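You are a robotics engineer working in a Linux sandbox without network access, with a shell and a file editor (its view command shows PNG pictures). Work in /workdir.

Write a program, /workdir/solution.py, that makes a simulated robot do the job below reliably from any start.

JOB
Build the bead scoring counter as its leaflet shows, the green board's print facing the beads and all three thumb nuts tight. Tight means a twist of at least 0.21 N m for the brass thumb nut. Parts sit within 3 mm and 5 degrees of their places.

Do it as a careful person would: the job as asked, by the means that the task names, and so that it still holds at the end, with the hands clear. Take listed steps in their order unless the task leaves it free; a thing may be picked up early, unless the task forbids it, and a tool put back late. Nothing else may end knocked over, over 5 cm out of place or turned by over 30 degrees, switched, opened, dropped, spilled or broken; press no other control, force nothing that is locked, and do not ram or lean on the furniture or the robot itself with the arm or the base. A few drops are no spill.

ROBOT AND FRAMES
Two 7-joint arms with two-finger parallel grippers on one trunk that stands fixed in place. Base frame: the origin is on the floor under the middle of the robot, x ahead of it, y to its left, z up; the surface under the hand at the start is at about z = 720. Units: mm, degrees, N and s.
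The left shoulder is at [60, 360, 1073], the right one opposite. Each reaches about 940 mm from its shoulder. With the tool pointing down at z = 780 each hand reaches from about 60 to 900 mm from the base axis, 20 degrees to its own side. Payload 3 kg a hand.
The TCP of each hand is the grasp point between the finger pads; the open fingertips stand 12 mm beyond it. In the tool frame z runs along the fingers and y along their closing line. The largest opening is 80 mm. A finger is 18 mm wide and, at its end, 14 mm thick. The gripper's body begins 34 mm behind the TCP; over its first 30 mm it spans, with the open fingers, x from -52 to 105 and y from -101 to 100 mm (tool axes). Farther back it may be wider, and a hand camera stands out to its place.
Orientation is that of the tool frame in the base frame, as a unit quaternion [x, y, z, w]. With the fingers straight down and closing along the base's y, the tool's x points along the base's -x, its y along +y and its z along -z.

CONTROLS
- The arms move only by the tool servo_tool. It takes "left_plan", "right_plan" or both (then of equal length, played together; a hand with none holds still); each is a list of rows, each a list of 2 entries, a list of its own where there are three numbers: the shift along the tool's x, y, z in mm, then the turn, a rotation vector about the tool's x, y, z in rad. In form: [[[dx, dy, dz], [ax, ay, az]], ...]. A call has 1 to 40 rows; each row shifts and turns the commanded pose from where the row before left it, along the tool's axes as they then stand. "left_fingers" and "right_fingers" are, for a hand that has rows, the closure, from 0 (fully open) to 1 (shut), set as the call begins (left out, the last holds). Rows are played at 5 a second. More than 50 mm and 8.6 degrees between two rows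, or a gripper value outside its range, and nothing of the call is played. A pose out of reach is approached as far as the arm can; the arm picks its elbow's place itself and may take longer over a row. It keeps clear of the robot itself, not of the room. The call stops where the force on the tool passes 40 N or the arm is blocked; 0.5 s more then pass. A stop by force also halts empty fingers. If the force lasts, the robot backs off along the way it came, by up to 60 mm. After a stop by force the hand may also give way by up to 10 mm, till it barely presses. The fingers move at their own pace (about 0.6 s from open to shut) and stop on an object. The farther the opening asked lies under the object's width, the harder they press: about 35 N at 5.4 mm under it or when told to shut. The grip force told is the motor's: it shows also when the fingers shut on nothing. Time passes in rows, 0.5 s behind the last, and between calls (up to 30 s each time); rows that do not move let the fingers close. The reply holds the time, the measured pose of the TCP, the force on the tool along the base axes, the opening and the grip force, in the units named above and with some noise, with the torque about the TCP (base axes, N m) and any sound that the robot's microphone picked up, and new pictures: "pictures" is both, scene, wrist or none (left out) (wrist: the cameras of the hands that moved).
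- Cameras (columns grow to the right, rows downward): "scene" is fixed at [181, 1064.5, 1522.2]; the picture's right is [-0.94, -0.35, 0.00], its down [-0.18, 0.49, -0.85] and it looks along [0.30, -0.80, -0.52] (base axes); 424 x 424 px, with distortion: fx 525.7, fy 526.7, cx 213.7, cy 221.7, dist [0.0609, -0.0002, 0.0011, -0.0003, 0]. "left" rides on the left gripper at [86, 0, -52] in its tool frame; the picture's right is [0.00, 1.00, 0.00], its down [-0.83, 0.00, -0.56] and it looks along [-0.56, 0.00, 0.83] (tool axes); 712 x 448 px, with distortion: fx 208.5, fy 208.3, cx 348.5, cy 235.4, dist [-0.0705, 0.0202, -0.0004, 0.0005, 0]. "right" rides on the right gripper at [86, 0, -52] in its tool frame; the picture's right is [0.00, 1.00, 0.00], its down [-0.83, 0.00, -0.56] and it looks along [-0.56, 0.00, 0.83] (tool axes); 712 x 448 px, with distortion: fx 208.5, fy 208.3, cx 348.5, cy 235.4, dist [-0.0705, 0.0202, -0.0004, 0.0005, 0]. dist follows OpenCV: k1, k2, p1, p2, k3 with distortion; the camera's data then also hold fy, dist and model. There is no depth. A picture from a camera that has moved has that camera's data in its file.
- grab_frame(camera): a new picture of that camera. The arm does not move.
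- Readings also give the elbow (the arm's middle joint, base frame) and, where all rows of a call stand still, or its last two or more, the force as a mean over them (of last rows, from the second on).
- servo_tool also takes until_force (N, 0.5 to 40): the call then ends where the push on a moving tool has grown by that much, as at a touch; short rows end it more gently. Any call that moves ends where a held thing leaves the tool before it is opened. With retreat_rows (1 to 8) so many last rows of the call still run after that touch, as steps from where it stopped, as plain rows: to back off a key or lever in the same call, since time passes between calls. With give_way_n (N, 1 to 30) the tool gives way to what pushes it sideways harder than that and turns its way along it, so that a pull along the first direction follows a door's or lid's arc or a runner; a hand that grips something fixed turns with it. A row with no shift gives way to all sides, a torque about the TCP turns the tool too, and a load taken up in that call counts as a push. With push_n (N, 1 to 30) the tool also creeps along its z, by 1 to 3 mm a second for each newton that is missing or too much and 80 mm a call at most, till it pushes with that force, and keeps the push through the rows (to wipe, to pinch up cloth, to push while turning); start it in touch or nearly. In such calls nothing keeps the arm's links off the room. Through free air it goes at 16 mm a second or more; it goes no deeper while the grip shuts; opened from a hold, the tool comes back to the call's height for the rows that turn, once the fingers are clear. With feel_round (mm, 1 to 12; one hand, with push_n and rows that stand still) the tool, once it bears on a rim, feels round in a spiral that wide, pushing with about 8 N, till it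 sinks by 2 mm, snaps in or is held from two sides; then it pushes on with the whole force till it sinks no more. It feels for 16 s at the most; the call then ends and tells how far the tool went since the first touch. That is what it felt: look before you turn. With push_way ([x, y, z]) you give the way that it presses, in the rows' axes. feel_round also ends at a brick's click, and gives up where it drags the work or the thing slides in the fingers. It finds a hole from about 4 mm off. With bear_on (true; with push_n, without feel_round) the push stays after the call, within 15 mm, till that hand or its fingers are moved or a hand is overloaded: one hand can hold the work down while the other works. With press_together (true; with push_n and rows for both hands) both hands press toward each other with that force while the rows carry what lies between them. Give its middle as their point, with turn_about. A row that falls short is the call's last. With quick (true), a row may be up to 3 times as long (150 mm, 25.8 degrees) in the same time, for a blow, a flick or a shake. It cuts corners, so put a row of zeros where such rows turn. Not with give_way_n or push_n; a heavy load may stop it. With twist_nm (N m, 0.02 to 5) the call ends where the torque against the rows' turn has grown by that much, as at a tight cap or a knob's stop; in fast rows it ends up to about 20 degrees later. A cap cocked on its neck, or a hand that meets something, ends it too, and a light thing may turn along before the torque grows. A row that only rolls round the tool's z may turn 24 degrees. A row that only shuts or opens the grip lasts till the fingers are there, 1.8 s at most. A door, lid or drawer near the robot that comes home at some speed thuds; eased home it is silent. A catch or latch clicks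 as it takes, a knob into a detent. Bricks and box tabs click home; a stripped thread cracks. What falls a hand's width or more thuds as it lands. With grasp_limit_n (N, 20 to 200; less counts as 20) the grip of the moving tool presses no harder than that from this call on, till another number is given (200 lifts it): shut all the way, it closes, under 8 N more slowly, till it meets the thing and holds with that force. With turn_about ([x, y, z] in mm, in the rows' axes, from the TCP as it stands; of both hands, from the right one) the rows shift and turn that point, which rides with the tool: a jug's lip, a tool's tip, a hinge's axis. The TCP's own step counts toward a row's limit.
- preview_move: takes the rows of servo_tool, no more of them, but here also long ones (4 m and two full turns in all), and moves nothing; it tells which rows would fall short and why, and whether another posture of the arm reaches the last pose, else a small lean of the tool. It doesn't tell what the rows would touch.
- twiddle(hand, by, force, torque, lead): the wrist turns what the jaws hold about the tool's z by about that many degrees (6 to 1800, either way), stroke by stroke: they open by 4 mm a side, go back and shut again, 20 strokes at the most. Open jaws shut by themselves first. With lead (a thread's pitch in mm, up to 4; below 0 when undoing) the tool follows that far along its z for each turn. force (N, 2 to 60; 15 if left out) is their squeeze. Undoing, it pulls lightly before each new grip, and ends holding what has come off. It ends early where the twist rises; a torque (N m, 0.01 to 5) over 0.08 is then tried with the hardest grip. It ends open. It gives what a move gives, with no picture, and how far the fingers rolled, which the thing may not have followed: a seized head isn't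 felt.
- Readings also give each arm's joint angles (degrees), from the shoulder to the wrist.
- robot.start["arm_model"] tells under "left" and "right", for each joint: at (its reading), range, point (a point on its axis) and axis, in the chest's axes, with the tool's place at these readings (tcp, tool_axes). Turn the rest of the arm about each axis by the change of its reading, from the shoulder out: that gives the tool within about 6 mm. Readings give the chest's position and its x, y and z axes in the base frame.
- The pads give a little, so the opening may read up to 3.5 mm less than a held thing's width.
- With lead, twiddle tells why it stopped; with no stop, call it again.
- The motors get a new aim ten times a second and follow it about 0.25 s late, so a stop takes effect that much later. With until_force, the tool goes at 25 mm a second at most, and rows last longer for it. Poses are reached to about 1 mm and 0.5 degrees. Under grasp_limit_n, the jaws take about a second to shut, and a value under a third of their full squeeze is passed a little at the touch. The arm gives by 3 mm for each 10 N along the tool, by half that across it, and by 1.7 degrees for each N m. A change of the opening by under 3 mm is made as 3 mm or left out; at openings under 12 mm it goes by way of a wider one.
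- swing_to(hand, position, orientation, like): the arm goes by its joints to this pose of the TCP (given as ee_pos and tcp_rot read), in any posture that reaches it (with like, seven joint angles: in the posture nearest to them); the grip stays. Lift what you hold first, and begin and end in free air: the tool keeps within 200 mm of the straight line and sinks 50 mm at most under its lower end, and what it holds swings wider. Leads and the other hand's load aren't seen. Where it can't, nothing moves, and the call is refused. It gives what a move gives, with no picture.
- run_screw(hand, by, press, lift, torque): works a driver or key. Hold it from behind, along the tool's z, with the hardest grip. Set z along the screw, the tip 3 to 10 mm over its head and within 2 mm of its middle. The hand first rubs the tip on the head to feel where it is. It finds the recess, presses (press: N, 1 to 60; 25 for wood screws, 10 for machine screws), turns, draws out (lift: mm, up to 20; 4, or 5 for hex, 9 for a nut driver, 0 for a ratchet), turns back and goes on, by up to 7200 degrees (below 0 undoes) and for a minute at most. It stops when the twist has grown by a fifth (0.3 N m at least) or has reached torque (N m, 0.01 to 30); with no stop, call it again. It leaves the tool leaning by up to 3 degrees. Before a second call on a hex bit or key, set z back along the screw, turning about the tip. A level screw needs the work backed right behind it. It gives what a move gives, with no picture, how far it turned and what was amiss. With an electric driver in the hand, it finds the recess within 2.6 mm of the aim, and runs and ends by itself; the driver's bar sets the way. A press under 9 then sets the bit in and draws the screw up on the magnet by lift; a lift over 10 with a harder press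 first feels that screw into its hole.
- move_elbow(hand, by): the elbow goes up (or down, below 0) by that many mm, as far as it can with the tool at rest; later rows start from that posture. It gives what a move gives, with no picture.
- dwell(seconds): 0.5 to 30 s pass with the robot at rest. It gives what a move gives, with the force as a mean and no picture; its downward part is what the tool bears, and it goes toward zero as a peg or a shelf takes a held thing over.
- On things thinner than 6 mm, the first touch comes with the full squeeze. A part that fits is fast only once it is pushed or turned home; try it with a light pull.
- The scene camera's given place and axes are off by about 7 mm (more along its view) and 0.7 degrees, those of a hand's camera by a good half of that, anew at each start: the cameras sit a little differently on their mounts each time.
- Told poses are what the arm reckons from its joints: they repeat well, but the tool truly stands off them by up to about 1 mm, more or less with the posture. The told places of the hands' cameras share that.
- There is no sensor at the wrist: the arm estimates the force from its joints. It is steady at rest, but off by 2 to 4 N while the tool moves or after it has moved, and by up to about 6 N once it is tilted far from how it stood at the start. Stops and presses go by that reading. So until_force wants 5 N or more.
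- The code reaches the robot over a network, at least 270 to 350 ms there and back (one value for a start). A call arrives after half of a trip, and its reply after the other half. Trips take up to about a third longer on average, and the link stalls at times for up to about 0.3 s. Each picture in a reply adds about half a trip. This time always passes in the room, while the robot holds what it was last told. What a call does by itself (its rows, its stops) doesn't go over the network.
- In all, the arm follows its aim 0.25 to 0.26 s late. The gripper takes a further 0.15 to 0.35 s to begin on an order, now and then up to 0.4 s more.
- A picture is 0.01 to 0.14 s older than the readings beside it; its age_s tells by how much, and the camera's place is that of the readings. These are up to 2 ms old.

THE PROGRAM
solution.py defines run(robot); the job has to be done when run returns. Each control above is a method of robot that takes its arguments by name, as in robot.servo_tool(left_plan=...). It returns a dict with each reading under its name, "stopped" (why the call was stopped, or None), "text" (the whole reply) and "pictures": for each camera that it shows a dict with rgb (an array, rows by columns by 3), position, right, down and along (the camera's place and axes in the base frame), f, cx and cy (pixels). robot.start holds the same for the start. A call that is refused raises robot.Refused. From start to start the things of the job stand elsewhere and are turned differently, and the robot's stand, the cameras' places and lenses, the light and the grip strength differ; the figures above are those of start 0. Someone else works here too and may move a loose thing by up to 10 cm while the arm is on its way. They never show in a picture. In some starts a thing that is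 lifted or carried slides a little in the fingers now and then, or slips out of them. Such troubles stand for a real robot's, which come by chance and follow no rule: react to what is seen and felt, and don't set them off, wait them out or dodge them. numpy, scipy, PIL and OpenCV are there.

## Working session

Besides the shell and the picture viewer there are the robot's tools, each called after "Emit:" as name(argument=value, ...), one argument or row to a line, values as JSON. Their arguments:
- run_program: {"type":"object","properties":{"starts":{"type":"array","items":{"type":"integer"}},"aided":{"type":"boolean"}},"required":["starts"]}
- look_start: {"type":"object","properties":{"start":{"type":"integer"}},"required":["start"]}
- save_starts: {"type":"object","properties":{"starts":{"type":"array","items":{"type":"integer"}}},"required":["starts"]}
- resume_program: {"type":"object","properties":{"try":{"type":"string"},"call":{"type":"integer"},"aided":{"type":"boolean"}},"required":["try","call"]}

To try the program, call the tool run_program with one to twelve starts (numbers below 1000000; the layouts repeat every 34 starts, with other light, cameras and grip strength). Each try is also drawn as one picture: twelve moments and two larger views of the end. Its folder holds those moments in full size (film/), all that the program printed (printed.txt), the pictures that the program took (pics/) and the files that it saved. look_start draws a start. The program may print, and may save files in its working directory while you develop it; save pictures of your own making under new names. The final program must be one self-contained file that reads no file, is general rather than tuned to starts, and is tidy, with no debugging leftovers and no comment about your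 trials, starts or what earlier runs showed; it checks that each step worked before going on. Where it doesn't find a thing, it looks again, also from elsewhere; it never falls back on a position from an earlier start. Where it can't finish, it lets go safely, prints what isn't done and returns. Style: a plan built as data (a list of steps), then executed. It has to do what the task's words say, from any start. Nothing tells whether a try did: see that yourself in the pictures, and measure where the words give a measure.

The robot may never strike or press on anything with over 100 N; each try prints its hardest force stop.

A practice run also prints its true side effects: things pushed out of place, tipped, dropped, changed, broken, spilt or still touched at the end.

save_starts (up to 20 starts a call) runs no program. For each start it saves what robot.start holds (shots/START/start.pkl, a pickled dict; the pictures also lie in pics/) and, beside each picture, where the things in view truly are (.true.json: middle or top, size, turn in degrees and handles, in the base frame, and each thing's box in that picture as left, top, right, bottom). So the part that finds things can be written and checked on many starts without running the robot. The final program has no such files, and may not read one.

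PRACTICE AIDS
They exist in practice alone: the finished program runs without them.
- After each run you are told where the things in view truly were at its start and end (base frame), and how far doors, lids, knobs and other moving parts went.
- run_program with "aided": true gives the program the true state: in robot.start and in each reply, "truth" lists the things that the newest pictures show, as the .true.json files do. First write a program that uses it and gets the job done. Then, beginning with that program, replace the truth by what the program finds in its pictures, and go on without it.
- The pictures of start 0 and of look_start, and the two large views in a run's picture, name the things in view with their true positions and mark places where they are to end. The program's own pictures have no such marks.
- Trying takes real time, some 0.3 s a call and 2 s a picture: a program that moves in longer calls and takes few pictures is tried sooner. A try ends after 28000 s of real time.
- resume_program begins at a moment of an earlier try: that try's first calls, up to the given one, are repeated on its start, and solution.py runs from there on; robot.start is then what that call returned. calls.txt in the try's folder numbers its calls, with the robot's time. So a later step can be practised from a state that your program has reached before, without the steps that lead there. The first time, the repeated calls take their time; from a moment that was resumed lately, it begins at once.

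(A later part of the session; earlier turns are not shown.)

```bash
cd /workdir && cat src/a_camera.py src/b_shapes.py src/c_find.py
```

```text
import copy
import functools
import itertools
from dataclasses import dataclass

import cv2
import numpy as np
from scipy import ndimage
from scipy.optimize import least_squares
from scipy.spatial import ConvexHull, KDTree
from scipy.spatial.transform import Rotation

TABLE = 720.0
AREA = (220, 1010, -600, 460)         # the part of the table that is searched: x0, x1, y0, y1


def turn(axis, degrees):
    return Rotation.from_rotvec(np.radians(degrees) * np.asarray(axis, float)).as_matrix()


def unit(v):
    return v / np.linalg.norm(v, axis=-1, keepdims=True)


def tool_pose(reply, hand):
    return (np.array(reply[hand + "_ee_pos"], float),
            Rotation.from_quat(reply[hand + "_tcp_rot"]).as_matrix())


def table_tone(rgb):
    """Lightness, redness and yellowness of each pixel, relative to the bare wooden table near it."""
    r, g, b = np.log(rgb + 8).transpose(2, 0, 1)
    tone = np.dstack([(r + g) / 2, r - g, g - b])
    wood = (r > 4.2) & (r - g > 0.1) & (r - g < 0.5) & (g - b > 0.15) & (g - b < 0.8)
    usual = np.median(tone[120:][wood[120:]], 0) if wood[120:].any() else np.median(tone, (0, 1))
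    near = usual
    for slack in ([0.7, 0.1, 0.2], [0.4, 0.06, 0.12]):
        bare = (np.abs(tone - near) < slack).all(2).astype(np.float32)
        small = cv2.resize(np.dstack([(tone - usual) * bare[..., None], bare]), None, fx=0.125, fy=0.125,
                           interpolation=cv2.INTER_AREA)
        small = cv2.resize(cv2.GaussianBlur(small, None, 3), tone.shape[1::-1])
        near = usual + small[..., :3] / (small[..., 3:] + 0.02)
    return (tone - near).astype(np.float32)


class View:
    """A picture of a hand camera, with the pose of the camera and of the tool."""

    def __init__(self, reply, hand, mount=np.zeros(6)):
        data = reply["pictures"][hand]
        self.hand = hand
        self.rgb = np.asarray(data["rgb"], np.float32)
        self.tone = table_tone(self.rgb)
        self.tcp, self.tool = tool_pose(reply, hand)
        self.gap = reply[hand + "_finger_gap"]
        self.focal = np.array([data["f"], data.get("fy", data["f"])])
        self.centre = np.array([data["cx"], data["cy"]])
        self.dist = np.array(data.get("dist", np.zeros(5)), float)
        self.told = (np.array(data["position"], float),
                     np.array([data["right"], data["down"], data["along"]], float).T)
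        self.remount(mount)
        self.open = np.zeros(self.rgb.shape[:2], np.uint8)
        self.open[2:-2, 2:-2] = 1
        half = self.gap / 2
        pad = corners([-9.5, half, -6.5], [9.5, half + 15, 9.5])
        link = np.r_[corners([-10, half + 7, -6], [10, half + 16, -6]),
                     corners([-14, half + 18, -34], [14, half + 48, -34])]
        palm = corners([-25, -160, -60], [25, 160, -26])
        self.cover([self.tcp + part @ self.tool.T for part in (pad, link, pad * [1, -1, 1], link * [1, -1, 1], palm)])

    def remount(self, mount):
        """Corrects the told camera pose by a shift (mm) and a turn (degrees) in its own axes."""
        place, axes = self.told
        self.place = place + axes @ mount[:3]
        self.axes = axes @ turn(mount[3:], 1)

    def cover(self, bodies):
        self.open = self.open.copy()
        for body in bodies:
            if ((body - self.place) @ self.axes[:, 2]).max() > 1:
                cv2.fillPoly(self.open, [np.round(self.project(silhouette(self, body)[:, 0])).astype(np.int32)], 0)

    def past(self, bodies):
        """This view without what the convex bodies cover."""
        other = copy.copy(self)
        other.cover(bodies)
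        return other

    def shows(self, pixels):
        """Which pixels lie in the picture and are not covered."""
        return self.sample(pixels, self.open, cv2.INTER_NEAREST) > 0

    def project(self, points):
        q = (np.asarray(points) - self.place) @ self.axes
        depth = np.maximum(q[..., 2], 1e-3)
        x, y = np.clip(q[..., 0] / depth, -4, 4), np.clip(q[..., 1] / depth, -4, 4)
        k1, k2, p1, p2, k3 = self.dist
        r = x * x + y * y
        g = 1 + r * (k1 + r * (k2 + r * k3))
        return self.centre + self.focal * np.stack([x * g + 2 * p1 * x * y + p2 * (r + 2 * x * x),
                                                    y * g + 2 * p2 * x * y + p1 * (r + 2 * y * y)], -1)

    def ray(self, pixels):
        pixels = np.asarray(pixels, float)
        matrix = np.eye(3)
        matrix[[0, 1], [0, 1]], matrix[:2, 2] = self.focal, self.centre
        flat = cv2.undistortPointsIter(pixels.reshape(-1, 1, 2), matrix, self.dist, None, None,
                                       (3, 50, 1e-9)).reshape(-1, 2)
        return unit(np.c_[flat, np.ones(len(flat))] @ self.axes.T).reshape(pixels.shape[:-1] + (3,))

    def on_level(self, pixels, z):
        d = self.ray(pixels)
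        return self.place + d * ((z - self.place[2]) / d[..., 2])[..., None]

    def sample(self, pixels, image=None, how=cv2.INTER_LINEAR):
        pixels = np.asarray(pixels, np.float32)
        grid = pixels if pixels.ndim == 3 else pixels.reshape(-1, 1, 2)
        image = self.rgb if image is None else image
        return cv2.remap(image, grid, None, how).reshape(pixels.shape[:-1] + image.shape[2:])


def corners(low, high):
    return np.array(list(itertools.product(*zip(low, high))), float)


def circle(radius, z=0.0, count=36):
    angle = np.linspace(0, 2 * np.pi, count + 1)
    return np.c_[radius * np.cos(angle), radius * np.sin(angle), np.full(count + 1, float(z))]


def chain(points):
    return np.stack([points[:-1], points[1:]], 1)


def silhouette(view, points, step=4.0):
    """The outline of the convex body that the points span, in pieces of about step pixels."""
    q = (points - view.place) @ view.axes
    flat = (q[:, :2] / np.maximum(q[:, 2:], 1)).astype(np.float32)
    order = cv2.convexHull(flat, returnPoints=False).ravel()
    order = np.r_[order, order[0]]
    run = np.r_[0, np.cumsum(np.linalg.norm(np.diff(flat[order], axis=0), axis=1))]
    at = np.linspace(0, run[-1], int(np.clip(run[-1] * view.focal[0] / step, 16, 200)))
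    return chain(np.stack([np.interp(at, run, column) for column in points[order].T], 1))


def level_grid(area, z, step):
    x, y = np.meshgrid(np.arange(area[0], area[1], step), np.arange(area[2], area[3], step), indexing="ij")
    return np.stack([x, y, np.full(x.shape, float(z))], -1)


def match_features(views):
    """Pairs of rays (in camera axes) that show the same spot of the table in two views."""
    sift, grid, found = cv2.SIFT_create(1500, contrastThreshold=0.012), level_grid(AREA, TABLE + 5, 1.25), []
    for view in views:
        grey = view.sample(view.project(grid), view.rgb.mean(2), cv2.INTER_CUBIC)
        keys, codes = sift.detectAndCompute(np.clip(grey, 0, 255).astype(np.uint8), None)
        spots = grid[0, 0] + 1.25 * np.array([(k.pt[1], k.pt[0], 0) for k in keys])
        found.append((spots, unit(spots - view.place) @ view.axes, codes))
    pairs = []
    for i, j in itertools.combinations(range(len(views)), 2):
        if np.linalg.norm(views[i].place - views[j].place) < 40:
            continue
        for best, second in cv2.BFMatcher().knnMatch(found[i][2], found[j][2], k=2):
            a, b = best.queryIdx, best.trainIdx
            if best.distance < 0.75 * second.distance and np.linalg.norm(found[i][0][a] - found[j][0][b]) < 25:
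                pairs.append((i, j, found[i][1][a], found[j][1][b]))
    return [np.array(column) for column in zip(*pairs)]


def strokes(start, end, count):
    """A straight edge cut into short pieces: an array of [piece, end, xyz]."""
    return chain(np.linspace(start, end, count + 1))


def find_edges(view, image, pieces, reach, signed=False):
    """The strongest step along each piece within reach (pixels) of it: pixels, normals and strengths.

    With signed, only a rise from the piece's left to its right counts."""
    ends, middle = view.project(pieces), view.project(pieces.mean(1))
    along = unit(ends[:, 1] - ends[:, 0] + 1e-9)
    normal = along[:, ::-1] * [-1, 1]
    offsets = np.arange(-reach - 1, reach + 1.01, 0.25)
    line = middle[:, None] + offsets[:, None] * normal[:, None]
    profiles = [np.atleast_3d(view.sample(line + k * along[:, None], image)) for k in (-1, 0, 1)]
    across = 4 * ndimage.gaussian_filter1d(sum(profiles) / 3, 2.5, axis=1, order=1, mode="nearest")
    aslant = ndimage.gaussian_filter1d((profiles[2] - profiles[0]) / 2, 2.5, axis=1, mode="nearest")
    step = np.maximum(across.mean(2), 0) if signed else np.linalg.norm(across, axis=2)
    clean = np.maximum(step - 1.3 * np.linalg.norm(aslant, axis=2), 0)
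    rows = np.arange(len(pieces))
    best = 4 + (clean * np.exp(-0.4 * (offsets / reach) ** 2))[:, 4:-4].argmax(1)
    for _ in range(3):
        best = best + np.argmax([step[rows, best + k] for k in (-1, 0, 1)], 0) - 1
    before, peak, after = (step[rows, best + k] for k in (-1, 0, 1))
    shift = offsets[best] + 0.125 * np.clip((after - before) / np.maximum(2 * peak - before - after, 1e-6), -2, 2)
    return middle + shift[:, None] * normal, normal, clean[rows, best]


def pad_edges(view):
    """The outer, lower and far edges of the fingers' dark pads."""
    half = view.gap / 2
    one = np.concatenate([strokes([9, half + 9.15, -4], [9, half + 9.15, 7], 4),
                          strokes([9, half + 7, 8.85], [9, half + 1, 8.85], 3),
                          strokes([-9, half + 1, -5.8], [-9, half + 6, -5.8], 2)])
    return view.tcp + np.concatenate([one, (one * [1, -1, 1])[:, ::-1]]) @ view.tool.T


def calibrate(views):
    """How the camera truly sits on the hand, from spots seen twice and from the finger pads."""
    first, second, rays_a, rays_b = match_features(views)
    view, bright = views[0], np.max([v.rgb for v in views], 0)

    def misfit(mount, pads=None):
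        for v in views:
            v.remount(mount)
        places, axes = np.array([v.place for v in views]), np.array([v.axes for v in views])
        a, b = np.einsum("nij,nj->ni", axes[first], rays_a), np.einsum("nij,nj->ni", axes[second], rays_b)
        base = unit(places[second] - places[first])
        skew = (np.cross(a, b) * base).sum(1) / np.sqrt((np.cross(a, base) ** 2 + np.cross(b, base) ** 2).sum(1))
        terms = [skew * view.focal[0], mount[:3] / 10]
        if pads is not None:
            terms += [((view.project(pad_edges(view).mean(1)) - pads[0]) * pads[1]).sum(1)] * 8
        return np.concatenate(terms)

    mount = least_squares(misfit, np.zeros(6), loss="cauchy", f_scale=0.3).x
    for reach in (5, 2):
        misfit(mount)
        pads = find_edges(view, bright, pad_edges(view), reach, True)
        mount = least_squares(misfit, mount, args=(pads,), loss="soft_l1" if reach > 2 else "cauchy", f_scale=0.3).x
    misfit(mount)
    return mount


class Shape:
    """A part as a camera sees it: convex bodies, further edges, and the image that shows them best."""

    def __init__(self, bodies, lines=(), image=lambda view: view.rgb):
        self.bodies, self.lines, self.image = bodies, list(lines), image

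    def edges(self, view, place, axes):
        """The part's visible edges in its own frame."""
        outlines = [(silhouette(view, place + body @ axes.T) - place) @ axes for body in self.bodies]
        pieces = np.concatenate(self.lines + outlines)
        return pieces[view.shows(view.project(place + pieces.mean(1) @ axes.T))]


def fit(views, shape, place, axes, slack, reaches=(4, 2, 1.2)):
    """Moves a shape till its edges lie on those in the views.

    slack tells how far it may shift along and turn about its own axes (mm, degrees).
    Gives the pose and the share of the edges that the pictures bear out."""
    slack = np.maximum(np.asarray(slack, float), 1e-3)
    place, axes, move = np.asarray(place, float), np.asarray(axes, float), np.zeros(6)
    images = [shape.image(view) for view in views]

    def pose(move):
        return place + axes @ move[:3], axes @ turn(move[3:], 1)

    def misfit(move):
        p, r = pose(move)
        return np.concatenate([((view.project(p + points @ r.T) - pixels) * normals).sum(1)
                               for view, points, pixels, normals, _ in seen])

    for reach in (*reaches, None):
        p, r = pose(move)
        seen = []
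        for view, image in zip(views, images):
            pieces = shape.edges(view, p, r)
            if len(pieces) > 5:
                seen.append((view, pieces.mean(1), *find_edges(view, image, p + pieces @ r.T, reach or 3)))
        if not seen:
            return p, r, 0.0
        trust = np.clip(np.concatenate([entry[-1] for entry in seen]) / 4, 0, 1) ** 2
        start, error = move, misfit(move)
        if reach is None:
            return p, r, float(np.mean((np.abs(error) < 0.8) * trust))
        slope = np.stack([(misfit(move + 0.05 * d) - error) / 0.05 for d in np.eye(6)], 1)
        for width in np.geomspace(reach, max(reach / 4, 0.5), 8):
            weight = trust / (1 + ((error + slope @ (move - start)) / width) ** 2) ** 2 / (1.5 * width) ** 2
            normal = slope.T @ (weight[:, None] * slope) + np.diag(slack ** -2)
            move = start - np.linalg.solve(normal, slope.T @ (weight * error) + start / slack ** 2)


def best_fit(views, shape, places, axes, slack, reaches=(4, 2, 1.2)):
    return max((fit(views, shape, place, axes, slack, reaches) for place in places), key=lambda result: result[2])


def frame(yaw):
    return turn([0, 0, 1], yaw)


def yaw_of(axes):
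    return np.degrees(np.arctan2(axes[1, 0], axes[0, 0]))


def rectangle(half_x, half_y, z=0.0, x=0.0, step=8):
    ring = np.array([(1, 1), (-1, 1), (-1, -1), (1, -1), (1, 1)]) * [half_x, half_y] + [x, 0]
    return np.concatenate([strokes([*a, z], [*b, z], max(1, int(np.linalg.norm(b - a) / step)))
                           for a, b in zip(ring, ring[1:])])


def greenness(view):
    """0 to 100: how much each pixel looks like the dark green board."""
    light, red, yellow = cv2.GaussianBlur(view.tone, None, 0.7).transpose(2, 0, 1)
    return (100 * np.clip((-red - 0.05) / 0.2, 0, 1) * np.clip((-light - 0.45) / 0.9, 0, 1)
            * np.clip((yellow + 0.7) / 0.3, 0, 1))


# Sizes in mm. The base, the bar and the board have their x across and their y along their length;
# the origin of each is the middle of its top. A nut's origin is the middle of its top, a bead's its centre.
PITCH, BASE_TOP, SHOULDER, TIP, GROOVE = 62.0, TABLE + 20, TABLE + 165, TABLE + 195, 23.3
BEAD_HEIGHT, NUT_HEIGHT, BAR_HEIGHT, BOARD_HEIGHT, BOARD_HALF = 20.0, 14.0, 14.0, 159.0, 80.0
HOLES = np.array([[0, PITCH, 0], [0, 0, 0], [0, -PITCH, 0]])
BEAD = Shape([np.concatenate([circle(11.2 + 6.9 * np.cos(a), side * (1 + 9 * np.sin(a)))
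                              for a in np.linspace(0, np.pi / 2, 6) for side in (1, -1)])],
             [chain(circle(5.0, 8.8, 8))])
NUT = Shape([np.r_[circle(14.8), circle(14.8, -8.8)]], [chain(circle(3.1, 0, 8))])
BAR = Shape([corners([-29, -95, -BAR_HEIGHT], [29, 95, 0])], [chain(circle(3.3, 0, 10)) + hole for hole in HOLES])
JIG = Shape([], [rectangle(43.5, 116, -8)])
FRAME = Shape([], [rectangle(29, 95), rectangle(2.2, 80.2, 0, GROOVE)]
              + [chain(circle(4.5, 0, 10)) + hole - [GROOVE, 0, 0] for hole in HOLES])
BASE = Shape([], JIG.lines + FRAME.lines)
TIPS = Shape([np.r_[circle(2.5, TIP - BASE_TOP), circle(2.5, SHOULDER - BASE_TOP)] + hole for hole in HOLES])
BOARD = Shape([corners([-2, -BOARD_HALF, -BOARD_HEIGHT + 12], [2, BOARD_HALF, 0])], image=greenness)
SLIDE = np.array([8, 8, 0, 0, 0, 0])
SLIDE_AND_TURN = np.array([8, 8, 0, 0, 0, 3])


UNSEEN = np.array([0.6, 0.0, 0.0])     # the tone given to what no view shows: like neither the table nor a part


def mosaic(views, area, z, step=1.0):
    """The level z from above in table tones: the median of what the views show."""
    grid, layers = level_grid(area, z, step), []
    for view in views:
        pixels = view.project(grid)
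        layer = view.sample(pixels, view.tone)
        layer[~view.shows(pixels) | (unit(grid - view.place)[..., 2] > -0.5)] = np.inf
        layers.append(layer)
    layers = np.sort(layers, 0)
    count = np.isfinite(layers).sum(0, keepdims=True)
    middle = sum(np.take_along_axis(layers, np.maximum(k, 0), 0)[0] for k in ((count - 1) // 2, count // 2)) / 2
    return np.where(count[0] > 0, middle, UNSEEN).astype(np.float32), grid


def box(u, v, half_x, half_y):
    return (np.abs(u) <= half_x) & (np.abs(v) <= half_y)


def best_match(grid, size, yaws, *terms):
    """Where a pattern fits best. Each term is a weight, an image and the zone (of u, v) to average it over."""
    step = grid[1, 0, 0] - grid[0, 0, 0]
    x, y = np.mgrid[-int(size / step):int(size / step) + 1, -int(size / step):int(size / step) + 1] * step
    best = (-np.inf, None, None)
    for yaw in yaws:
        u, v = np.einsum("ij,ikl->jkl", frame(yaw)[:2, :2], [x, y])
        score = 0
        for weight, image, zone in terms:
            kernel = zone(u, v).astype(np.float32)
            score = score + weight * cv2.filter2D(image.astype(np.float32), -1, kernel / kernel.sum(),
                                                  borderType=cv2.BORDER_CONSTANT)
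        if score.max() > best[0]:
            best = (score.max(), grid[np.unravel_index(score.argmax(), score.shape)], frame(yaw))
    return best


def brown_in(tones):
    return (tones[..., 1] > 0.1) & (tones[..., 0] < -0.2)


def grey_in(tones):
    return (tones[..., 1] < -0.08) & (tones[..., 2] < -0.12)


def strangeness(tones):
    """0 on bare table, lit or shaded, 1 on anything else."""
    shade = np.clip(-tones[..., :1], 0, 0.7)
    off = tones - np.clip(tones, shade * [-1, 0, 0], shade * [0, 0.15, 0.8])
    return np.clip(np.abs(off / [0.5, 0.12, 0.3]).max(-1) * 1.5 - 0.5, 0, 1)


def table_top(tones):
    """The part of a mosaic that the bare wood encloses."""
    wood = ndimage.binary_opening(strangeness(tones) < 0.3, iterations=3)
    labels, top = ndimage.label(wood)[0], np.zeros(wood.shape, np.uint8)
    if wood.any():
        largest = labels == np.bincount(labels[wood]).argmax()
        cv2.fillPoly(top, [cv2.convexHull(np.argwhere(largest)[:, ::-1].astype(np.int32))], 1)
    return top > 0


def steepest(views, place, count):
    """The views that look down on a place most nearly from above."""
    showing = [view for view in views if view.shows(view.project(place[None]))[0]]
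    return sorted(showing, key=lambda view: unit(place - view.place)[2])[:count]


def find_base(views):
    tones, grid = mosaic(views, AREA, BASE_TOP - 5, 2.0)
    score, place, axes = best_match(grid, 125, range(-44, 45, 4),
                                    (0.5, brown_in(tones), lambda u, v: box(u, v, 27, 92)),
                                    (0.5, grey_in(tones), lambda u, v: box(u, v, 41, 110) & ~box(u, v, 30, 96)))
    if score < 0.7:
        return None
    return fit(views, BASE, np.r_[place[:2], BASE_TOP], axes, SLIDE_AND_TURN)[:2]


def find_bar(views, area=AREA):
    tones, grid = mosaic(views, area, TABLE + BAR_HEIGHT, 2.0)
    brown = brown_in(tones)
    score, place, axes = best_match(grid, 125, range(-90, 90, 4),
                                    (1, brown, lambda u, v: box(u, v, 28, 94)),
                                    (-1, brown | grey_in(tones), lambda u, v: box(u, v, 41, 107) & ~box(u, v, 31, 97)))
    if score < 0.45:
        return None
    place, axes, share = best_fit(steepest(views, place, 5), BAR, [place + k * axes[:, 1] for k in range(-25, 26, 5)],
                                  axes, SLIDE_AND_TURN, (6, 4, 2, 1.2))
    return (place, axes) if share > 0.55 else None


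def find_board(views, area=AREA):
    """The upright board: where all views see green over its height."""
    images, levels = [ndimage.grey_closing(greenness(view), 7) / 100 for view in views], []
    for z in (TABLE + 35, TABLE + 85, TABLE + 140):
        grid, green, count = level_grid(area, z, 3.0), 0, 0
        for view, image in zip(views, images):
            pixels = view.project(grid)
            green, count = green + view.sample(pixels, image) * view.shows(pixels), count + view.shows(pixels)
        levels.append(green / (count + 0.5))
    green = np.min(levels, 0) * table_top(mosaic(views, area, TABLE, 3.0)[0])
    score, place, axes = best_match(grid, 110, range(-90, 90, 3),
                                    (1, green, lambda u, v: box(u, v, 3, 78)),
                                    (-0.7, green, lambda u, v: box(u, v, 45, 100) & ~box(u, v, 6, 83)))
    if score < 0.25:
        return None
    place, axes, share = fit(views, BOARD, np.r_[place[:2], TABLE + BOARD_HEIGHT + 4], axes,
                             [8, 8, 2, 0, 2, 5], (10, 6, 3, 1.5))
    return (place, axes) if share > 0.3 else None


def find_leaflet(views, base):
    """The middle of the leaflet's lower edge, behind the base."""
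    area = (base[0][0] + 80, base[0][0] + 340, base[0][1] - 330, base[0][1] + 330)
    tones, grid = mosaic(views, area, TABLE + 2, 2.0)
    paper = grey_in(tones) & (tones[..., 0] > -0.8)
    score, place, axes = best_match(grid, 240, yaw_of(base[1]) + np.arange(-16, 17, 2),
                                    (1, paper, lambda u, v: box(u - 8, v, 8, 210)),
                                    (-1, paper, lambda u, v: box(u, v, 16, 230) & ~box(u - 8, v, 8, 212)))
    return (place, axes) if score > 0.4 else None


def ring_mean(image, inner, outer):
    r = np.hypot(*np.mgrid[-outer:outer + 1, -outer:outer + 1])
    kernel = ((r >= inner) & (r <= outer)).astype(np.float32)
    return cv2.filter2D(image.astype(np.float32), -1, kernel / kernel.sum())


def peaks(score, least, apart):
    return list(zip(*np.nonzero((score > least) & (score == ndimage.maximum_filter(score, 2 * apart + 1)))))


def colour_name(tone):
    light, red, yellow = tone
    if red > 0.45:
        return "red"
    if light < -0.7 and yellow < 0.15:
        return "black"
    return "white" if red < -0.07 and yellow < -0.05 else "yellow"


def tone_at(views, points):
    """The median tone that the views show at these points."""
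    seen = [view.sample(pixels, view.tone)[view.shows(pixels)]
            for view in views for pixels in [view.project(points)]]
    return np.median(np.concatenate(seen), 0) if sum(map(len, seen)) else np.zeros(3)


def judge_round(views, spot):
    """The bead or nut that best explains the views at this spot, as (kind, place, share), or None."""
    best = None
    for shape, z in ((BEAD, BEAD_HEIGHT / 2), (NUT, NUT_HEIGHT)):
        place, _, share = fit(views, shape, np.r_[spot[:2], TABLE + z], np.eye(3), SLIDE, (7, 4, 2, 1.2))
        top = np.r_[place[:2], TABLE + (18 if shape is BEAD else NUT_HEIGHT)]
        face, hole = tone_at(views, top + circle(11)), tone_at(views, top + circle(1.5))
        kind = colour_name(face) if shape is BEAD else "nut"
        pierced = hole[0] < face[0] - 0.2 or kind in ("red", "black") or face[2] > 0.6
        brassy = face[1] < 0.3 and (face[0] > -0.3 or face[2] > 0.2)
        if share > 0.45 and pierced and (shape is BEAD or brassy) and (best is None or share > best[2]):
            best = (kind, place, share)
    return best


def find_rounds(views, area=AREA):
    """The beads and nuts that lie on the table."""
    tones, grid = mosaic(views, area, TABLE + 16, 1.0)
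    strange = strangeness(tones)
    around = ring_mean(strange, 24, 30)
    blobs = cv2.GaussianBlur(ring_mean(strange, 0, 16) - around, None, 4)
    holes = np.where(around < 0.75, ring_mean(tones[..., 0], 6, 10) - ring_mean(tones[..., 0], 0, 3), 0)
    found = []
    for spot in peaks(holes, 0.3, 10) + peaks(blobs, 0.25, 14):
        if not any(np.linalg.norm(place[:2] - grid[spot][:2]) < 22 and share > 0.7 for _, place, share in found):
            found += filter(None, [judge_round(steepest(views, grid[spot], 3), grid[spot])])
    found.sort(key=lambda entry: -entry[2])
    return [entry for k, entry in enumerate(found)
            if all(np.linalg.norm(entry[1][:2] - other[1][:2]) > 22 for other in found[:k])]
```

```bash
cd /workdir && cat src/d_arm.py src/e_world.py src/f_hand.py src/g_plan.py
```

```text
SIDE = {"left": 1, "right": -1}


def tool_axes(yaw=0.0, pitch=0.0):
    """The tool pointing down. At yaw 0 its camera is toward the robot; a pitch above 0 lowers the camera."""
    return frame(yaw) @ turn([0, 1, 0], -pitch) @ np.diag([-1.0, 1.0, -1.0])


class Solid:
    """The convex body that some points span."""

    def __init__(self, *points):
        self.points = np.concatenate(points)
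        self.faces = np.unique(ConvexHull(self.points).equations.round(3), axis=0)
        self.low, self.high = self.points.min(0) - 40, self.points.max(0) + 40


def clearance(solids, points):
    """How near the nearest point is to any of the solids, up to 40 mm; below 0 inside."""
    least = 40.0
    for solid in solids:
        near = points[((points > solid.low) & (points < solid.high)).all(1)]
        least = (near @ solid.faces[:, :3].T + solid.faces[:, 3]).max(1).min(initial=least)
    return least


def wheel(radius, y):
    return circle(radius, y, 16)[:, [0, 2, 1]]


# The hand in the tool's axes. The wrist and the forearm from the wrist joint, with y toward the joint's housing.
FINGER_BOXES = corners([-9, 0, -6], [9, 14, 10]), corners([-10, 8, -34], [10, 30, -8])
HAND_SOLIDS = [Solid(corners([-21, -101, -34], [21, 101, -34]), corners([-31, -102, -95], [31, 102, -60])),
               Solid(circle(44, -100, 16), circle(44, -156, 16), corners([-22, -95, -130], [22, -95, -104])),
               Solid(corners([70, -16, -76], [105, 16, -40])), Solid(corners([25, -9, -96], [80, 9, -60])),
               Solid(corners([-52, -21, -68], [-20, 21, -34]))]
WRIST_SOLIDS = [Solid(wheel(46, 46), wheel(46, -25), wheel(32, -45), circle(44, -51, 16) + [88, 0, 0],
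                      circle(40, 76, 16) + [88, 0, 0])]
FOREARM_SOLIDS = [Solid(wheel(53, 46), wheel(50, 95), wheel(32, 128), corners([-30, 62, 140], [30, 105, 140])),
                  Solid(corners([-30, 62, 100], [30, 105, 100]), circle(55, 205, 16), circle(62, 330, 16),
                        circle(45, 165, 16) + [0, 20, 0])]


class Arm:
    """An arm's joints, for telling which poses it reaches and what room it needs there."""

    def __init__(self, start, hand):
        model = start["arm_model"][hand]
        chest, axes = np.array(start["chest position"]), np.array(start["chest axes"])
        self.at, self.range = np.array(model["at"]), np.array(model["range"])
        self.points, self.axes = chest + np.array(model["point"]) @ axes, unit(np.array(model["axis"]) @ axes)
        self.tcp, self.tool = tool_pose(start, hand)
        self.side = SIDE[hand]

    def forward(self, angles):
        """For many sets of joint angles: the joints' points and axes, the TCP and the tool's axes."""
        spin, shift = np.tile(np.eye(3), (len(angles), 1, 1)), np.zeros((len(angles), 3))
        points, axes = [], []
        for point, axis, angle in zip(self.points, self.axes, (angles - self.at).T):
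            points.append(spin @ point + shift)
            axes.append(spin @ axis)
            spin = spin @ turn(np.outer(angle, axis), 1)
            shift = points[-1] - spin @ point
        return np.stack(points, 1), np.stack(axes, 1), spin @ self.tcp + shift, spin @ self.tool

    def solve(self, places, tools, swivel=0.0):
        """Joint angles with the elbow up for many tool poses, and the degrees left to the nearest joint stop."""
        angles = np.tile(self.at, (len(places), 1))
        for step in range(24):
            points, axes, tcp, tool = self.forward(angles)
            if step == 0:
                angles[:, 6] += np.degrees(np.arctan2((np.cross(tool[..., 1], tools[..., 1]) * axes[:, 6]).sum(1),
                                                      (tool[..., 1] * tools[..., 1]).sum(1)))
                continue
            error = np.c_[(places - tcp) / 300, Rotation.from_matrix(tools @ tool.transpose(0, 2, 1)).as_rotvec(),
                          np.radians(swivel - angles[:, 2]) * 0.1]
            rates = np.concatenate([np.cross(axes, tcp[:, None] - points) / 300, axes,
                                    np.broadcast_to(0.1 * np.eye(7)[:, 2:3], (len(places), 7, 1))], 2)
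            change = np.linalg.solve(rates @ rates.transpose(0, 2, 1) + 0.002 * np.eye(7), rates @ error[..., None])
            angles += np.clip(np.degrees(change[..., 0]), -12, 12)
            angles[:, :6] = np.clip(angles[:, :6], *self.range[:6].T)
        middle = self.range[6].mean()
        angles[:, 6] = (angles[:, 6] - middle + 180) % 360 - 180 + middle
        spare = np.minimum(angles - self.range[:, 0], self.range[:, 1] - angles)
        spare[:, 3] = np.minimum(spare[:, 3], angles[:, 3] - 27)       # at about 27 degrees the arm is stretched
        spare[:, 6] -= 10
        return angles, np.where(np.linalg.norm(error[:, :6], axis=1) < 0.01, spare.min(1), -1)

    def links(self, angles):
        """The poses of the forearm and of the wrist, for each set of joint angles."""
        points, axes, tcp, tool = self.forward(angles)
        wrist, side, up = points[:, 4], -self.side * axes[:, 5], -tool[..., 2]
        back = axes[:, 4] * np.sign(((points[:, 3] - wrist) * axes[:, 4]).sum(1, keepdims=True))
        out = unit(tcp - wrist - up * ((tcp - wrist) * up).sum(1, keepdims=True))
        return (wrist, np.stack([np.cross(side, back), side, back], 2)), (wrist, np.stack([out, side, up], 2))

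    def room(self, places, tools, gap, obstacles, swivel=0.0):
        """For many tool poses: about how far (mm) each may be missed without a touch or a joint's stop."""
        angles, spare = self.solve(places, tools, swivel)
        forearm, wrist = self.links(angles)
        fingers = [Solid(FINGER_BOXES[k] * [1, side, 1] + [0, side * gap / 2, 0]) for k in (0, 1) for side in (1, -1)]
        lowest = np.min([(tools[:, 2] @ solid.points.T).min(1) for solid in HAND_SOLIDS], 0) + places[:, 2]
        rooms = np.where(spare > 0, np.minimum(2 * spare, 2 * (lowest - TABLE)), -99.0)
        for k in np.flatnonzero(rooms > 0):
            local = (obstacles - places[k]) @ tools[k]
            rooms[k] = min(rooms[k], 2 * clearance(fingers, local) + 4, clearance(HAND_SOLIDS, local),
                           clearance(WRIST_SOLIDS, (obstacles - wrist[0][k]) @ wrist[1][k]),
                           clearance(FOREARM_SOLIDS, (obstacles - forearm[0][k]) @ forearm[1][k]))
        return rooms


def block(pose, low, high, step=9):
    """Points that fill a box in the frame of a part."""
    spans = [np.linspace(a, b, int(np.ceil((b - a) / step)) + 1) for a, b in zip(low, high)]
    return pose[0] + np.stack(np.meshgrid(*spans), -1).reshape(-1, 3) @ pose[1].T


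@dataclass(eq=False)
class Loose:
    """A bead or a nut on the table."""
    kind: str
    place: np.ndarray


def inside(pose, points, half_x, half_y, x=0.0):
    local = (points - pose[0]) @ pose[1]
    return box(local[..., 0] - x, local[..., 1], half_x, half_y)


def level(place, z):
    return np.r_[place[:2], z]


class World:
    """What is known of the table. Poses are (place, axes)."""

    def __init__(self):
        self.base = self.bar = self.board = self.stand = self.leaflet = None
        self.loose, self.clutter, self.bare = [], np.zeros((0, 3)), np.zeros((0, 3))
        self.stacks = [0, 0, 0]
        self.board_in = self.bar_on = self.frame_out = False

    def changed(self, **state):
        """The same table in another state, to plan ahead."""
        other = copy.copy(self)
        vars(other).update(state)
        return other

    def rod(self, index, z):
        return level(self.base[0] + self.base[1] @ HOLES[index], z)

    def seated_board(self):
        return self.base[0] + self.base[1] @ [GROOVE, 0, SHOULDER + 0.5 - BASE_TOP], self.base[1]

    def seated_bar(self):
        return self.rod(1, SHOULDER + BAR_HEIGHT), self.base[1]

    def leaning_leaflet(self):
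        return self.leaflet[0], self.leaflet[1] @ turn([0, 1, 0], 32)

    def screens(self):
        """Tall things that hide the table behind them."""
        boxes = [(self.seated_board() if self.board_in else self.board, [-3, -82, -160], [3, 82, 3]),
                 (self.bar_on and self.seated_bar(), [-30, -96, -15], [30, 96, 15]),
                 (self.leaflet and self.leaning_leaflet(), [0, -212, 0], [1, 212, 315])]
        return ([pose[0] + corners(low, high) @ pose[1].T for pose, low, high in boxes if pose]
                + [self.rod(k, BASE_TOP) + np.r_[circle(19), circle(19, BEAD_HEIGHT * count)]
                   for k, count in enumerate(self.stacks) if count and not self.frame_out])

    def taken(self, points, margin):
        """Which points lie on the jig, the bar, the board's stand or the leaflet."""
        zones = [(self.base, 43.5, 116, 0), (None if self.bar_on else self.bar, 29, 95, 0), (self.stand, 22, 92, 0),
                 (self.leaflet, 150, 210, 150)]
        return np.any([inside(pose, points, x + margin, y + margin, middle)
                       for pose, x, y, middle in zones if pose], 0)

    def note_clutter(self, views):
        """Whatever else is large on the table is kept clear of, up to the height of the board."""
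        tones, grid = mosaic(views, AREA, TABLE + 15, 4.0)
        top = table_top(tones)
        solid = ndimage.binary_closing(grey_in(tones) & top & ~self.taken(grid, 12), np.ones((9, 9)))
        solid = ndimage.binary_opening(solid, np.ones((15, 15)))
        core = ndimage.binary_erosion(solid, iterations=4)
        rim, wall = (grid[mask & ~ndimage.binary_erosion(mask)][::2] for mask in (solid, core))
        self.clutter = np.concatenate([rim] + [wall + [0, 0, z] for z in range(15, 160, 20)])
        self.bare = grid[::5, ::5][ndimage.binary_erosion(top & ~solid, iterations=15)[::5, ::5]]

    def obstacles(self, *but):
        """Points on everything that the arms must keep clear of, but for some parts or rods."""
        parts = [self.clutter, block(self.base, [-43.5, -116, -8], [43.5, 116, -8])]
        if not self.frame_out:
            parts.append(block(self.base, [-29, -95, 0], [29, 95, 0]))
            for k, count in enumerate(self.stacks):
                parts += [self.rod(k, z) + circle(4 if z < SHOULDER else 2.5, 0, 4)
                          for z in np.arange(TIP, BASE_TOP, -10) if k not in but]
                parts += [self.rod(k, BASE_TOP + 10 * n) + circle(18, 0, 12) for n in range(1, 2 * count + 1)]
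        parts += [item.place + circle(15 if item.kind == "nut" else 18, z, 16)
                  for item in self.loose if item not in but for z in (0, -8 if item.kind == "nut" else 8)]
        board = self.seated_board() if self.board_in else self.board
        if board and "board" not in but:
            parts.append(block(board, [0, -80, -150], [0, 80, 0]))
        if self.stand:
            parts.append(block(self.stand, [-22, -92, 0], [22, 92, 0]))
        bar = self.seated_bar() if self.bar_on else self.bar
        if bar and "bar" not in but:
            parts.append(block(bar, [-29, -95, -BAR_HEIGHT], [29, 95, 0], 14))
        if self.leaflet:
            parts.append(block(self.leaning_leaflet(), [-3, -214, 0], [-3, 214, 315], 12))
        return np.concatenate(parts)


TRAVEL = TABLE + 265        # at this height of the TCP a hand clears everything on the table
STILL = [[0, 0, 0], [0, 0, 0]]
UP = np.array([0.0, 0.0, 1.0])


class Trouble(Exception):
    """A step did not go as it should."""


def degrees_between(axes, other):
    return np.degrees(Rotation.from_matrix(axes.T @ other).magnitude())


def lean_and_yaw(tool):
    """A tool's orientation as a yaw followed by a lean (a rotation vector in degrees)."""
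    axis = np.cross(UP, -tool[:, 2])
    lean = unit(axis + 1e-12) * np.degrees(np.arctan2(np.linalg.norm(axis), -tool[2, 2]))
    return lean, yaw_of(-turn(lean, -1) @ tool)


def pitch_of(tool):
    return -np.degrees(np.arcsin(tool[2, 0]))


class Hand:
    """One arm with its gripper and its camera."""

    def __init__(self, robot, name):
        self.robot, self.name, self.arm = robot, name, Arm(robot.start, name)
        self.reply, self.mount = robot.start, np.zeros(6)
        self.aim = self.pose
        self.holding = False

    @property
    def pose(self):
        return tool_pose(self.reply, self.name)

    @property
    def gap(self):
        return self.reading("finger_gap")

    def reading(self, name):
        return self.reply[f"{self.name}_{name}"]

    def play(self, rows, opening=None, look=False, **options):
        """Plays rows. Tells whether a touch or a twist that the options ask for has ended them."""
        if opening is not None:
            options[self.name + "_fingers"] = 1 - opening / 80
        for first in range(0, len(rows), 40):
            options[self.name + "_plan"] = rows[first:first + 40]
            self.reply = self.robot.servo_tool(pictures="wrist" if look and first + 40 >= len(rows) else "none",
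                                               **options)
            if self.reply["stopped"]:
                break
        (place, tool), (aim, aim_tool) = self.pose, self.aim
        short = np.linalg.norm(place - aim) > 4 or degrees_between(tool, aim_tool) > 3
        pull = 1 if self.reply["stopped"] or short else 0.15
        self.aim = (aim + pull * (place - aim),
                    Rotation.from_rotvec(pull * Rotation.from_matrix(tool @ aim_tool.T).as_rotvec()).as_matrix()
                    @ aim_tool)
        if self.holding and self.gap < 2:
            self.holding = False
            raise Trouble("it slipped out of the fingers")
        stop = self.reply["stopped"] or ""
        if "as much as was asked" in stop or ("twist_nm" in options and "torque" in stop):
            return True
        if stop or (short and "until_force" not in options):
            raise Trouble(stop or "the arm fell short")
        return False

    def move(self, *poses, step=30, angle=8.4, rest=0, **options):
        """Goes through the poses in rows of at most step (mm) and angle (degrees), then rests for some rows."""
        rows = []
        for place, tool in poses:
            start, axes = self.aim
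            spin = Rotation.from_matrix(axes.T @ tool).as_rotvec()
            count = int(np.ceil(max(np.linalg.norm(place - start) / step, np.degrees(np.linalg.norm(spin)) / angle, 1)))
            for _ in range(count):
                rows.append([((place - start) @ axes / count).tolist(), (spin / count).tolist()])
                axes = axes @ Rotation.from_rotvec(spin / count).as_matrix()
            self.aim = np.array(place, float), tool
        return self.play(rows + [STILL] * rest, **options)

    def view(self, *poses, **options):
        """Goes through the poses and takes a picture at the last."""
        self.move(*poses, rest=2, look=True, **options)
        return View(self.reply, self.name, self.mount)

    def route(self, place, tool, height=TRAVEL):
        """Poses that lead up, over and down to a pose, turning the way round that the wrist allows."""
        start, axes = self.aim
        height = max(height, place[2])
        ends = level(start, max(start[2], height)), level(place, height)
        (lean, yaw), (new_lean, new_yaw) = lean_and_yaw(axes), lean_and_yaw(tool)
        bearing = [np.degrees(np.arctan2(*(end - self.arm.points[0])[1::-1])) for end in ends]
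        roll = self.arm.solve(ends[1][None], tool[None])[0][0, 6] - self.reading("joint angles")[6]
        expected = bearing[1] - bearing[0] + self.arm.side * roll
        swing = (new_yaw - yaw - expected + 180) % 360 - 180 + expected
        count = np.ceil(max(np.linalg.norm(ends[1] - ends[0]) / 45, np.hypot(swing, np.linalg.norm(new_lean - lean)) / 8, 1))
        over = [(ends[0] + k * (ends[1] - ends[0]), turn(lean + k * (new_lean - lean), 1) @ tool_axes(yaw + k * swing))
                for k in np.linspace(0, 1, int(count) + 1)]
        return over + [(place, tool)] * bool(place[2] < height)

    def rise(self, z=TRAVEL):
        """The pose straight above the hand."""
        return level(self.aim[0], max(z, self.aim[0][2])), self.aim[1]

    def roll_left(self, way):
        """How many degrees the wrist can still roll: clockwise from above for way 1, the other way for -1."""
        sign = -way * self.arm.side
        return sign * (self.arm.range[6, int(sign > 0)] - self.reading("joint angles")[6]) - 12

    def roll(self, degrees, **options):
        count = int(abs(degrees) // 20) + 1
        poses = [(self.aim[0], self.aim[1] @ frame(degrees * (k + 1) / count)) for k in range(count)]
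        return self.move(*poses, angle=21, **options)

    def lift_elbow(self):
        """Takes up the posture that the plans reckon with, the tool staying where it is."""
        place, tool = self.aim
        angles = self.arm.solve(place[None], tool[None])[0][0]
        if abs(self.reading("joint angles")[2]) > 3:
            try:
                self.reply = self.robot.swing_to(hand=self.name, position=place.tolist(), like=angles.tolist(),
                                                 orientation=Rotation.from_matrix(tool).as_quat().tolist())
            except self.robot.Refused:
                self.reply = self.robot.move_elbow(hand=self.name, by=100)
            self.aim = self.pose

    def grip(self, least, most):
        """Shuts the fingers, and lets go again if what they hold is not as wide as it should be."""
        before = self.gap
        self.move(rest=2, opening=0)
        self.holding = least < self.gap < most
        if not self.holding:
            width = self.gap
            self.move(rest=1, opening=before)
            raise Trouble(f"the fingers shut to {width:.1f} mm")

    def release(self, opening):
        self.holding = False
        self.move(rest=2, opening=opening)

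    def park(self):
        place = np.array([430, 430 * self.arm.side, TABLE + 300])
        if np.linalg.norm(self.aim[0] - place) > 20:
            self.move(*self.route(place, tool_axes(), TRAVEL), step=48)


AMPLE, ENOUGH, LEAST = 20.0, 8.0, 3.0        # room round the arm, in mm
PITCHES = (0, -10, 10, -20, -30, 20, -40, -50, -5, 5, -15, 15, -25, -35, -45)
YAWS = np.arange(0, 360, 10)
FACING = np.array([0, 180, 10, -10, 170, 190, 20, -20, 160, 200, 30, -30, 150, 210, 40, -40, 140, 220])


@dataclass
class Carry:
    """A way to move a part: the hand, its poses at both ends, and the least room at either."""
    hand: object = None
    pick: tuple = None
    put: tuple = None
    room: float = -99.0
    worth: float = -99.0


def opening_for(kind):
    return 44 if kind == "nut" else 50


def grasp_height(pitch):
    """The height of the TCP over the table at which the fingertips just clear it."""
    return 2 + 12 * np.cos(np.radians(pitch)) + 9 * abs(np.sin(np.radians(pitch)))


def roomiest(hand, places, tools, gap, obstacles, costs=0.0):
    """Of some poses, the one with the most room less its cost: that pose and its room."""
    places = np.broadcast_to(places, (len(tools), 3))
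    rooms = np.minimum(hand.arm.room(places, np.array(tools), gap, obstacles), AMPLE)
    best = np.argmax(rooms - costs)
    return (places[best].copy(), tools[best]), rooms[best]


def at_rod(world, index, kind):
    """The poses in which a hand leaves a bead or a nut on a rod."""
    obstacles = world.obstacles(index)

    @functools.cache
    def put(hand, pitch):
        if kind == "nut" and pitch:
            return None, -99.0
        if kind == "nut":
            return roomiest(hand, world.rod(index, TIP + 10), [tool_axes(yaw) for yaw in FACING], 40, obstacles,
                            0.2 * np.arange(len(FACING)))
        return roomiest(hand, world.rod(index, SHOULDER - 11 + grasp_height(pitch)),
                        [tool_axes(yaw, pitch) for yaw in FACING], 44, obstacles, 0.2 * np.arange(len(FACING)))
    return put


def at_spot(world, item, spot):
    """The poses in which a hand sets a bead or a nut down on the table."""
    obstacles = world.obstacles(item)

    def put(hand, pitch):
        return roomiest(hand, level(spot, TABLE + grasp_height(pitch)), [tool_axes(yaw, pitch) for yaw in YAWS],
                        opening_for(item.kind), obstacles, 0.01 * np.abs((YAWS + 180) % 360 - 180))
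    return put


def plan_carry(world, item, put, hands):
    """The best way to take a bead or a nut to where put says, with the tool leaning alike at both ends."""
    best, obstacles = Carry(), world.obstacles(item)
    for pitch in PITCHES:
        for rank, hand in enumerate(hands):
            cost = 0.1 * abs(pitch) + rank
            end, end_room = put(hand, pitch) if AMPLE - cost > best.worth else (None, -99.0)
            if end_room - cost > best.worth:
                swing = np.abs((YAWS - lean_and_yaw(end[1])[1] + 180) % 360 - 180)
                start, room = roomiest(hand, level(item.place, TABLE + grasp_height(pitch)),
                                       [tool_axes(yaw, pitch) for yaw in YAWS], opening_for(item.kind), obstacles,
                                       0.01 * swing)
                if min(room, end_room) - cost > best.worth:
                    best = Carry(hand, start, end, min(room, end_room), min(room, end_room) - cost)
    return best


def free_spot(world, item, side=0):
    """An open place on the table in front of the jig, near its middle; with side, toward that hand."""
    spots = world.bare[(world.bare[:, 0] < world.base[0][0] - 100) & (world.bare[:, 0] > 380)]
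    apart = KDTree(world.obstacles(item)[:, :2]).query(spots[:, :2])[0]
    return spots[np.argmax(np.minimum(apart, 55) - 0.08 * np.linalg.norm(spots[:, :2] - [480, 100 * side], axis=1))]
```

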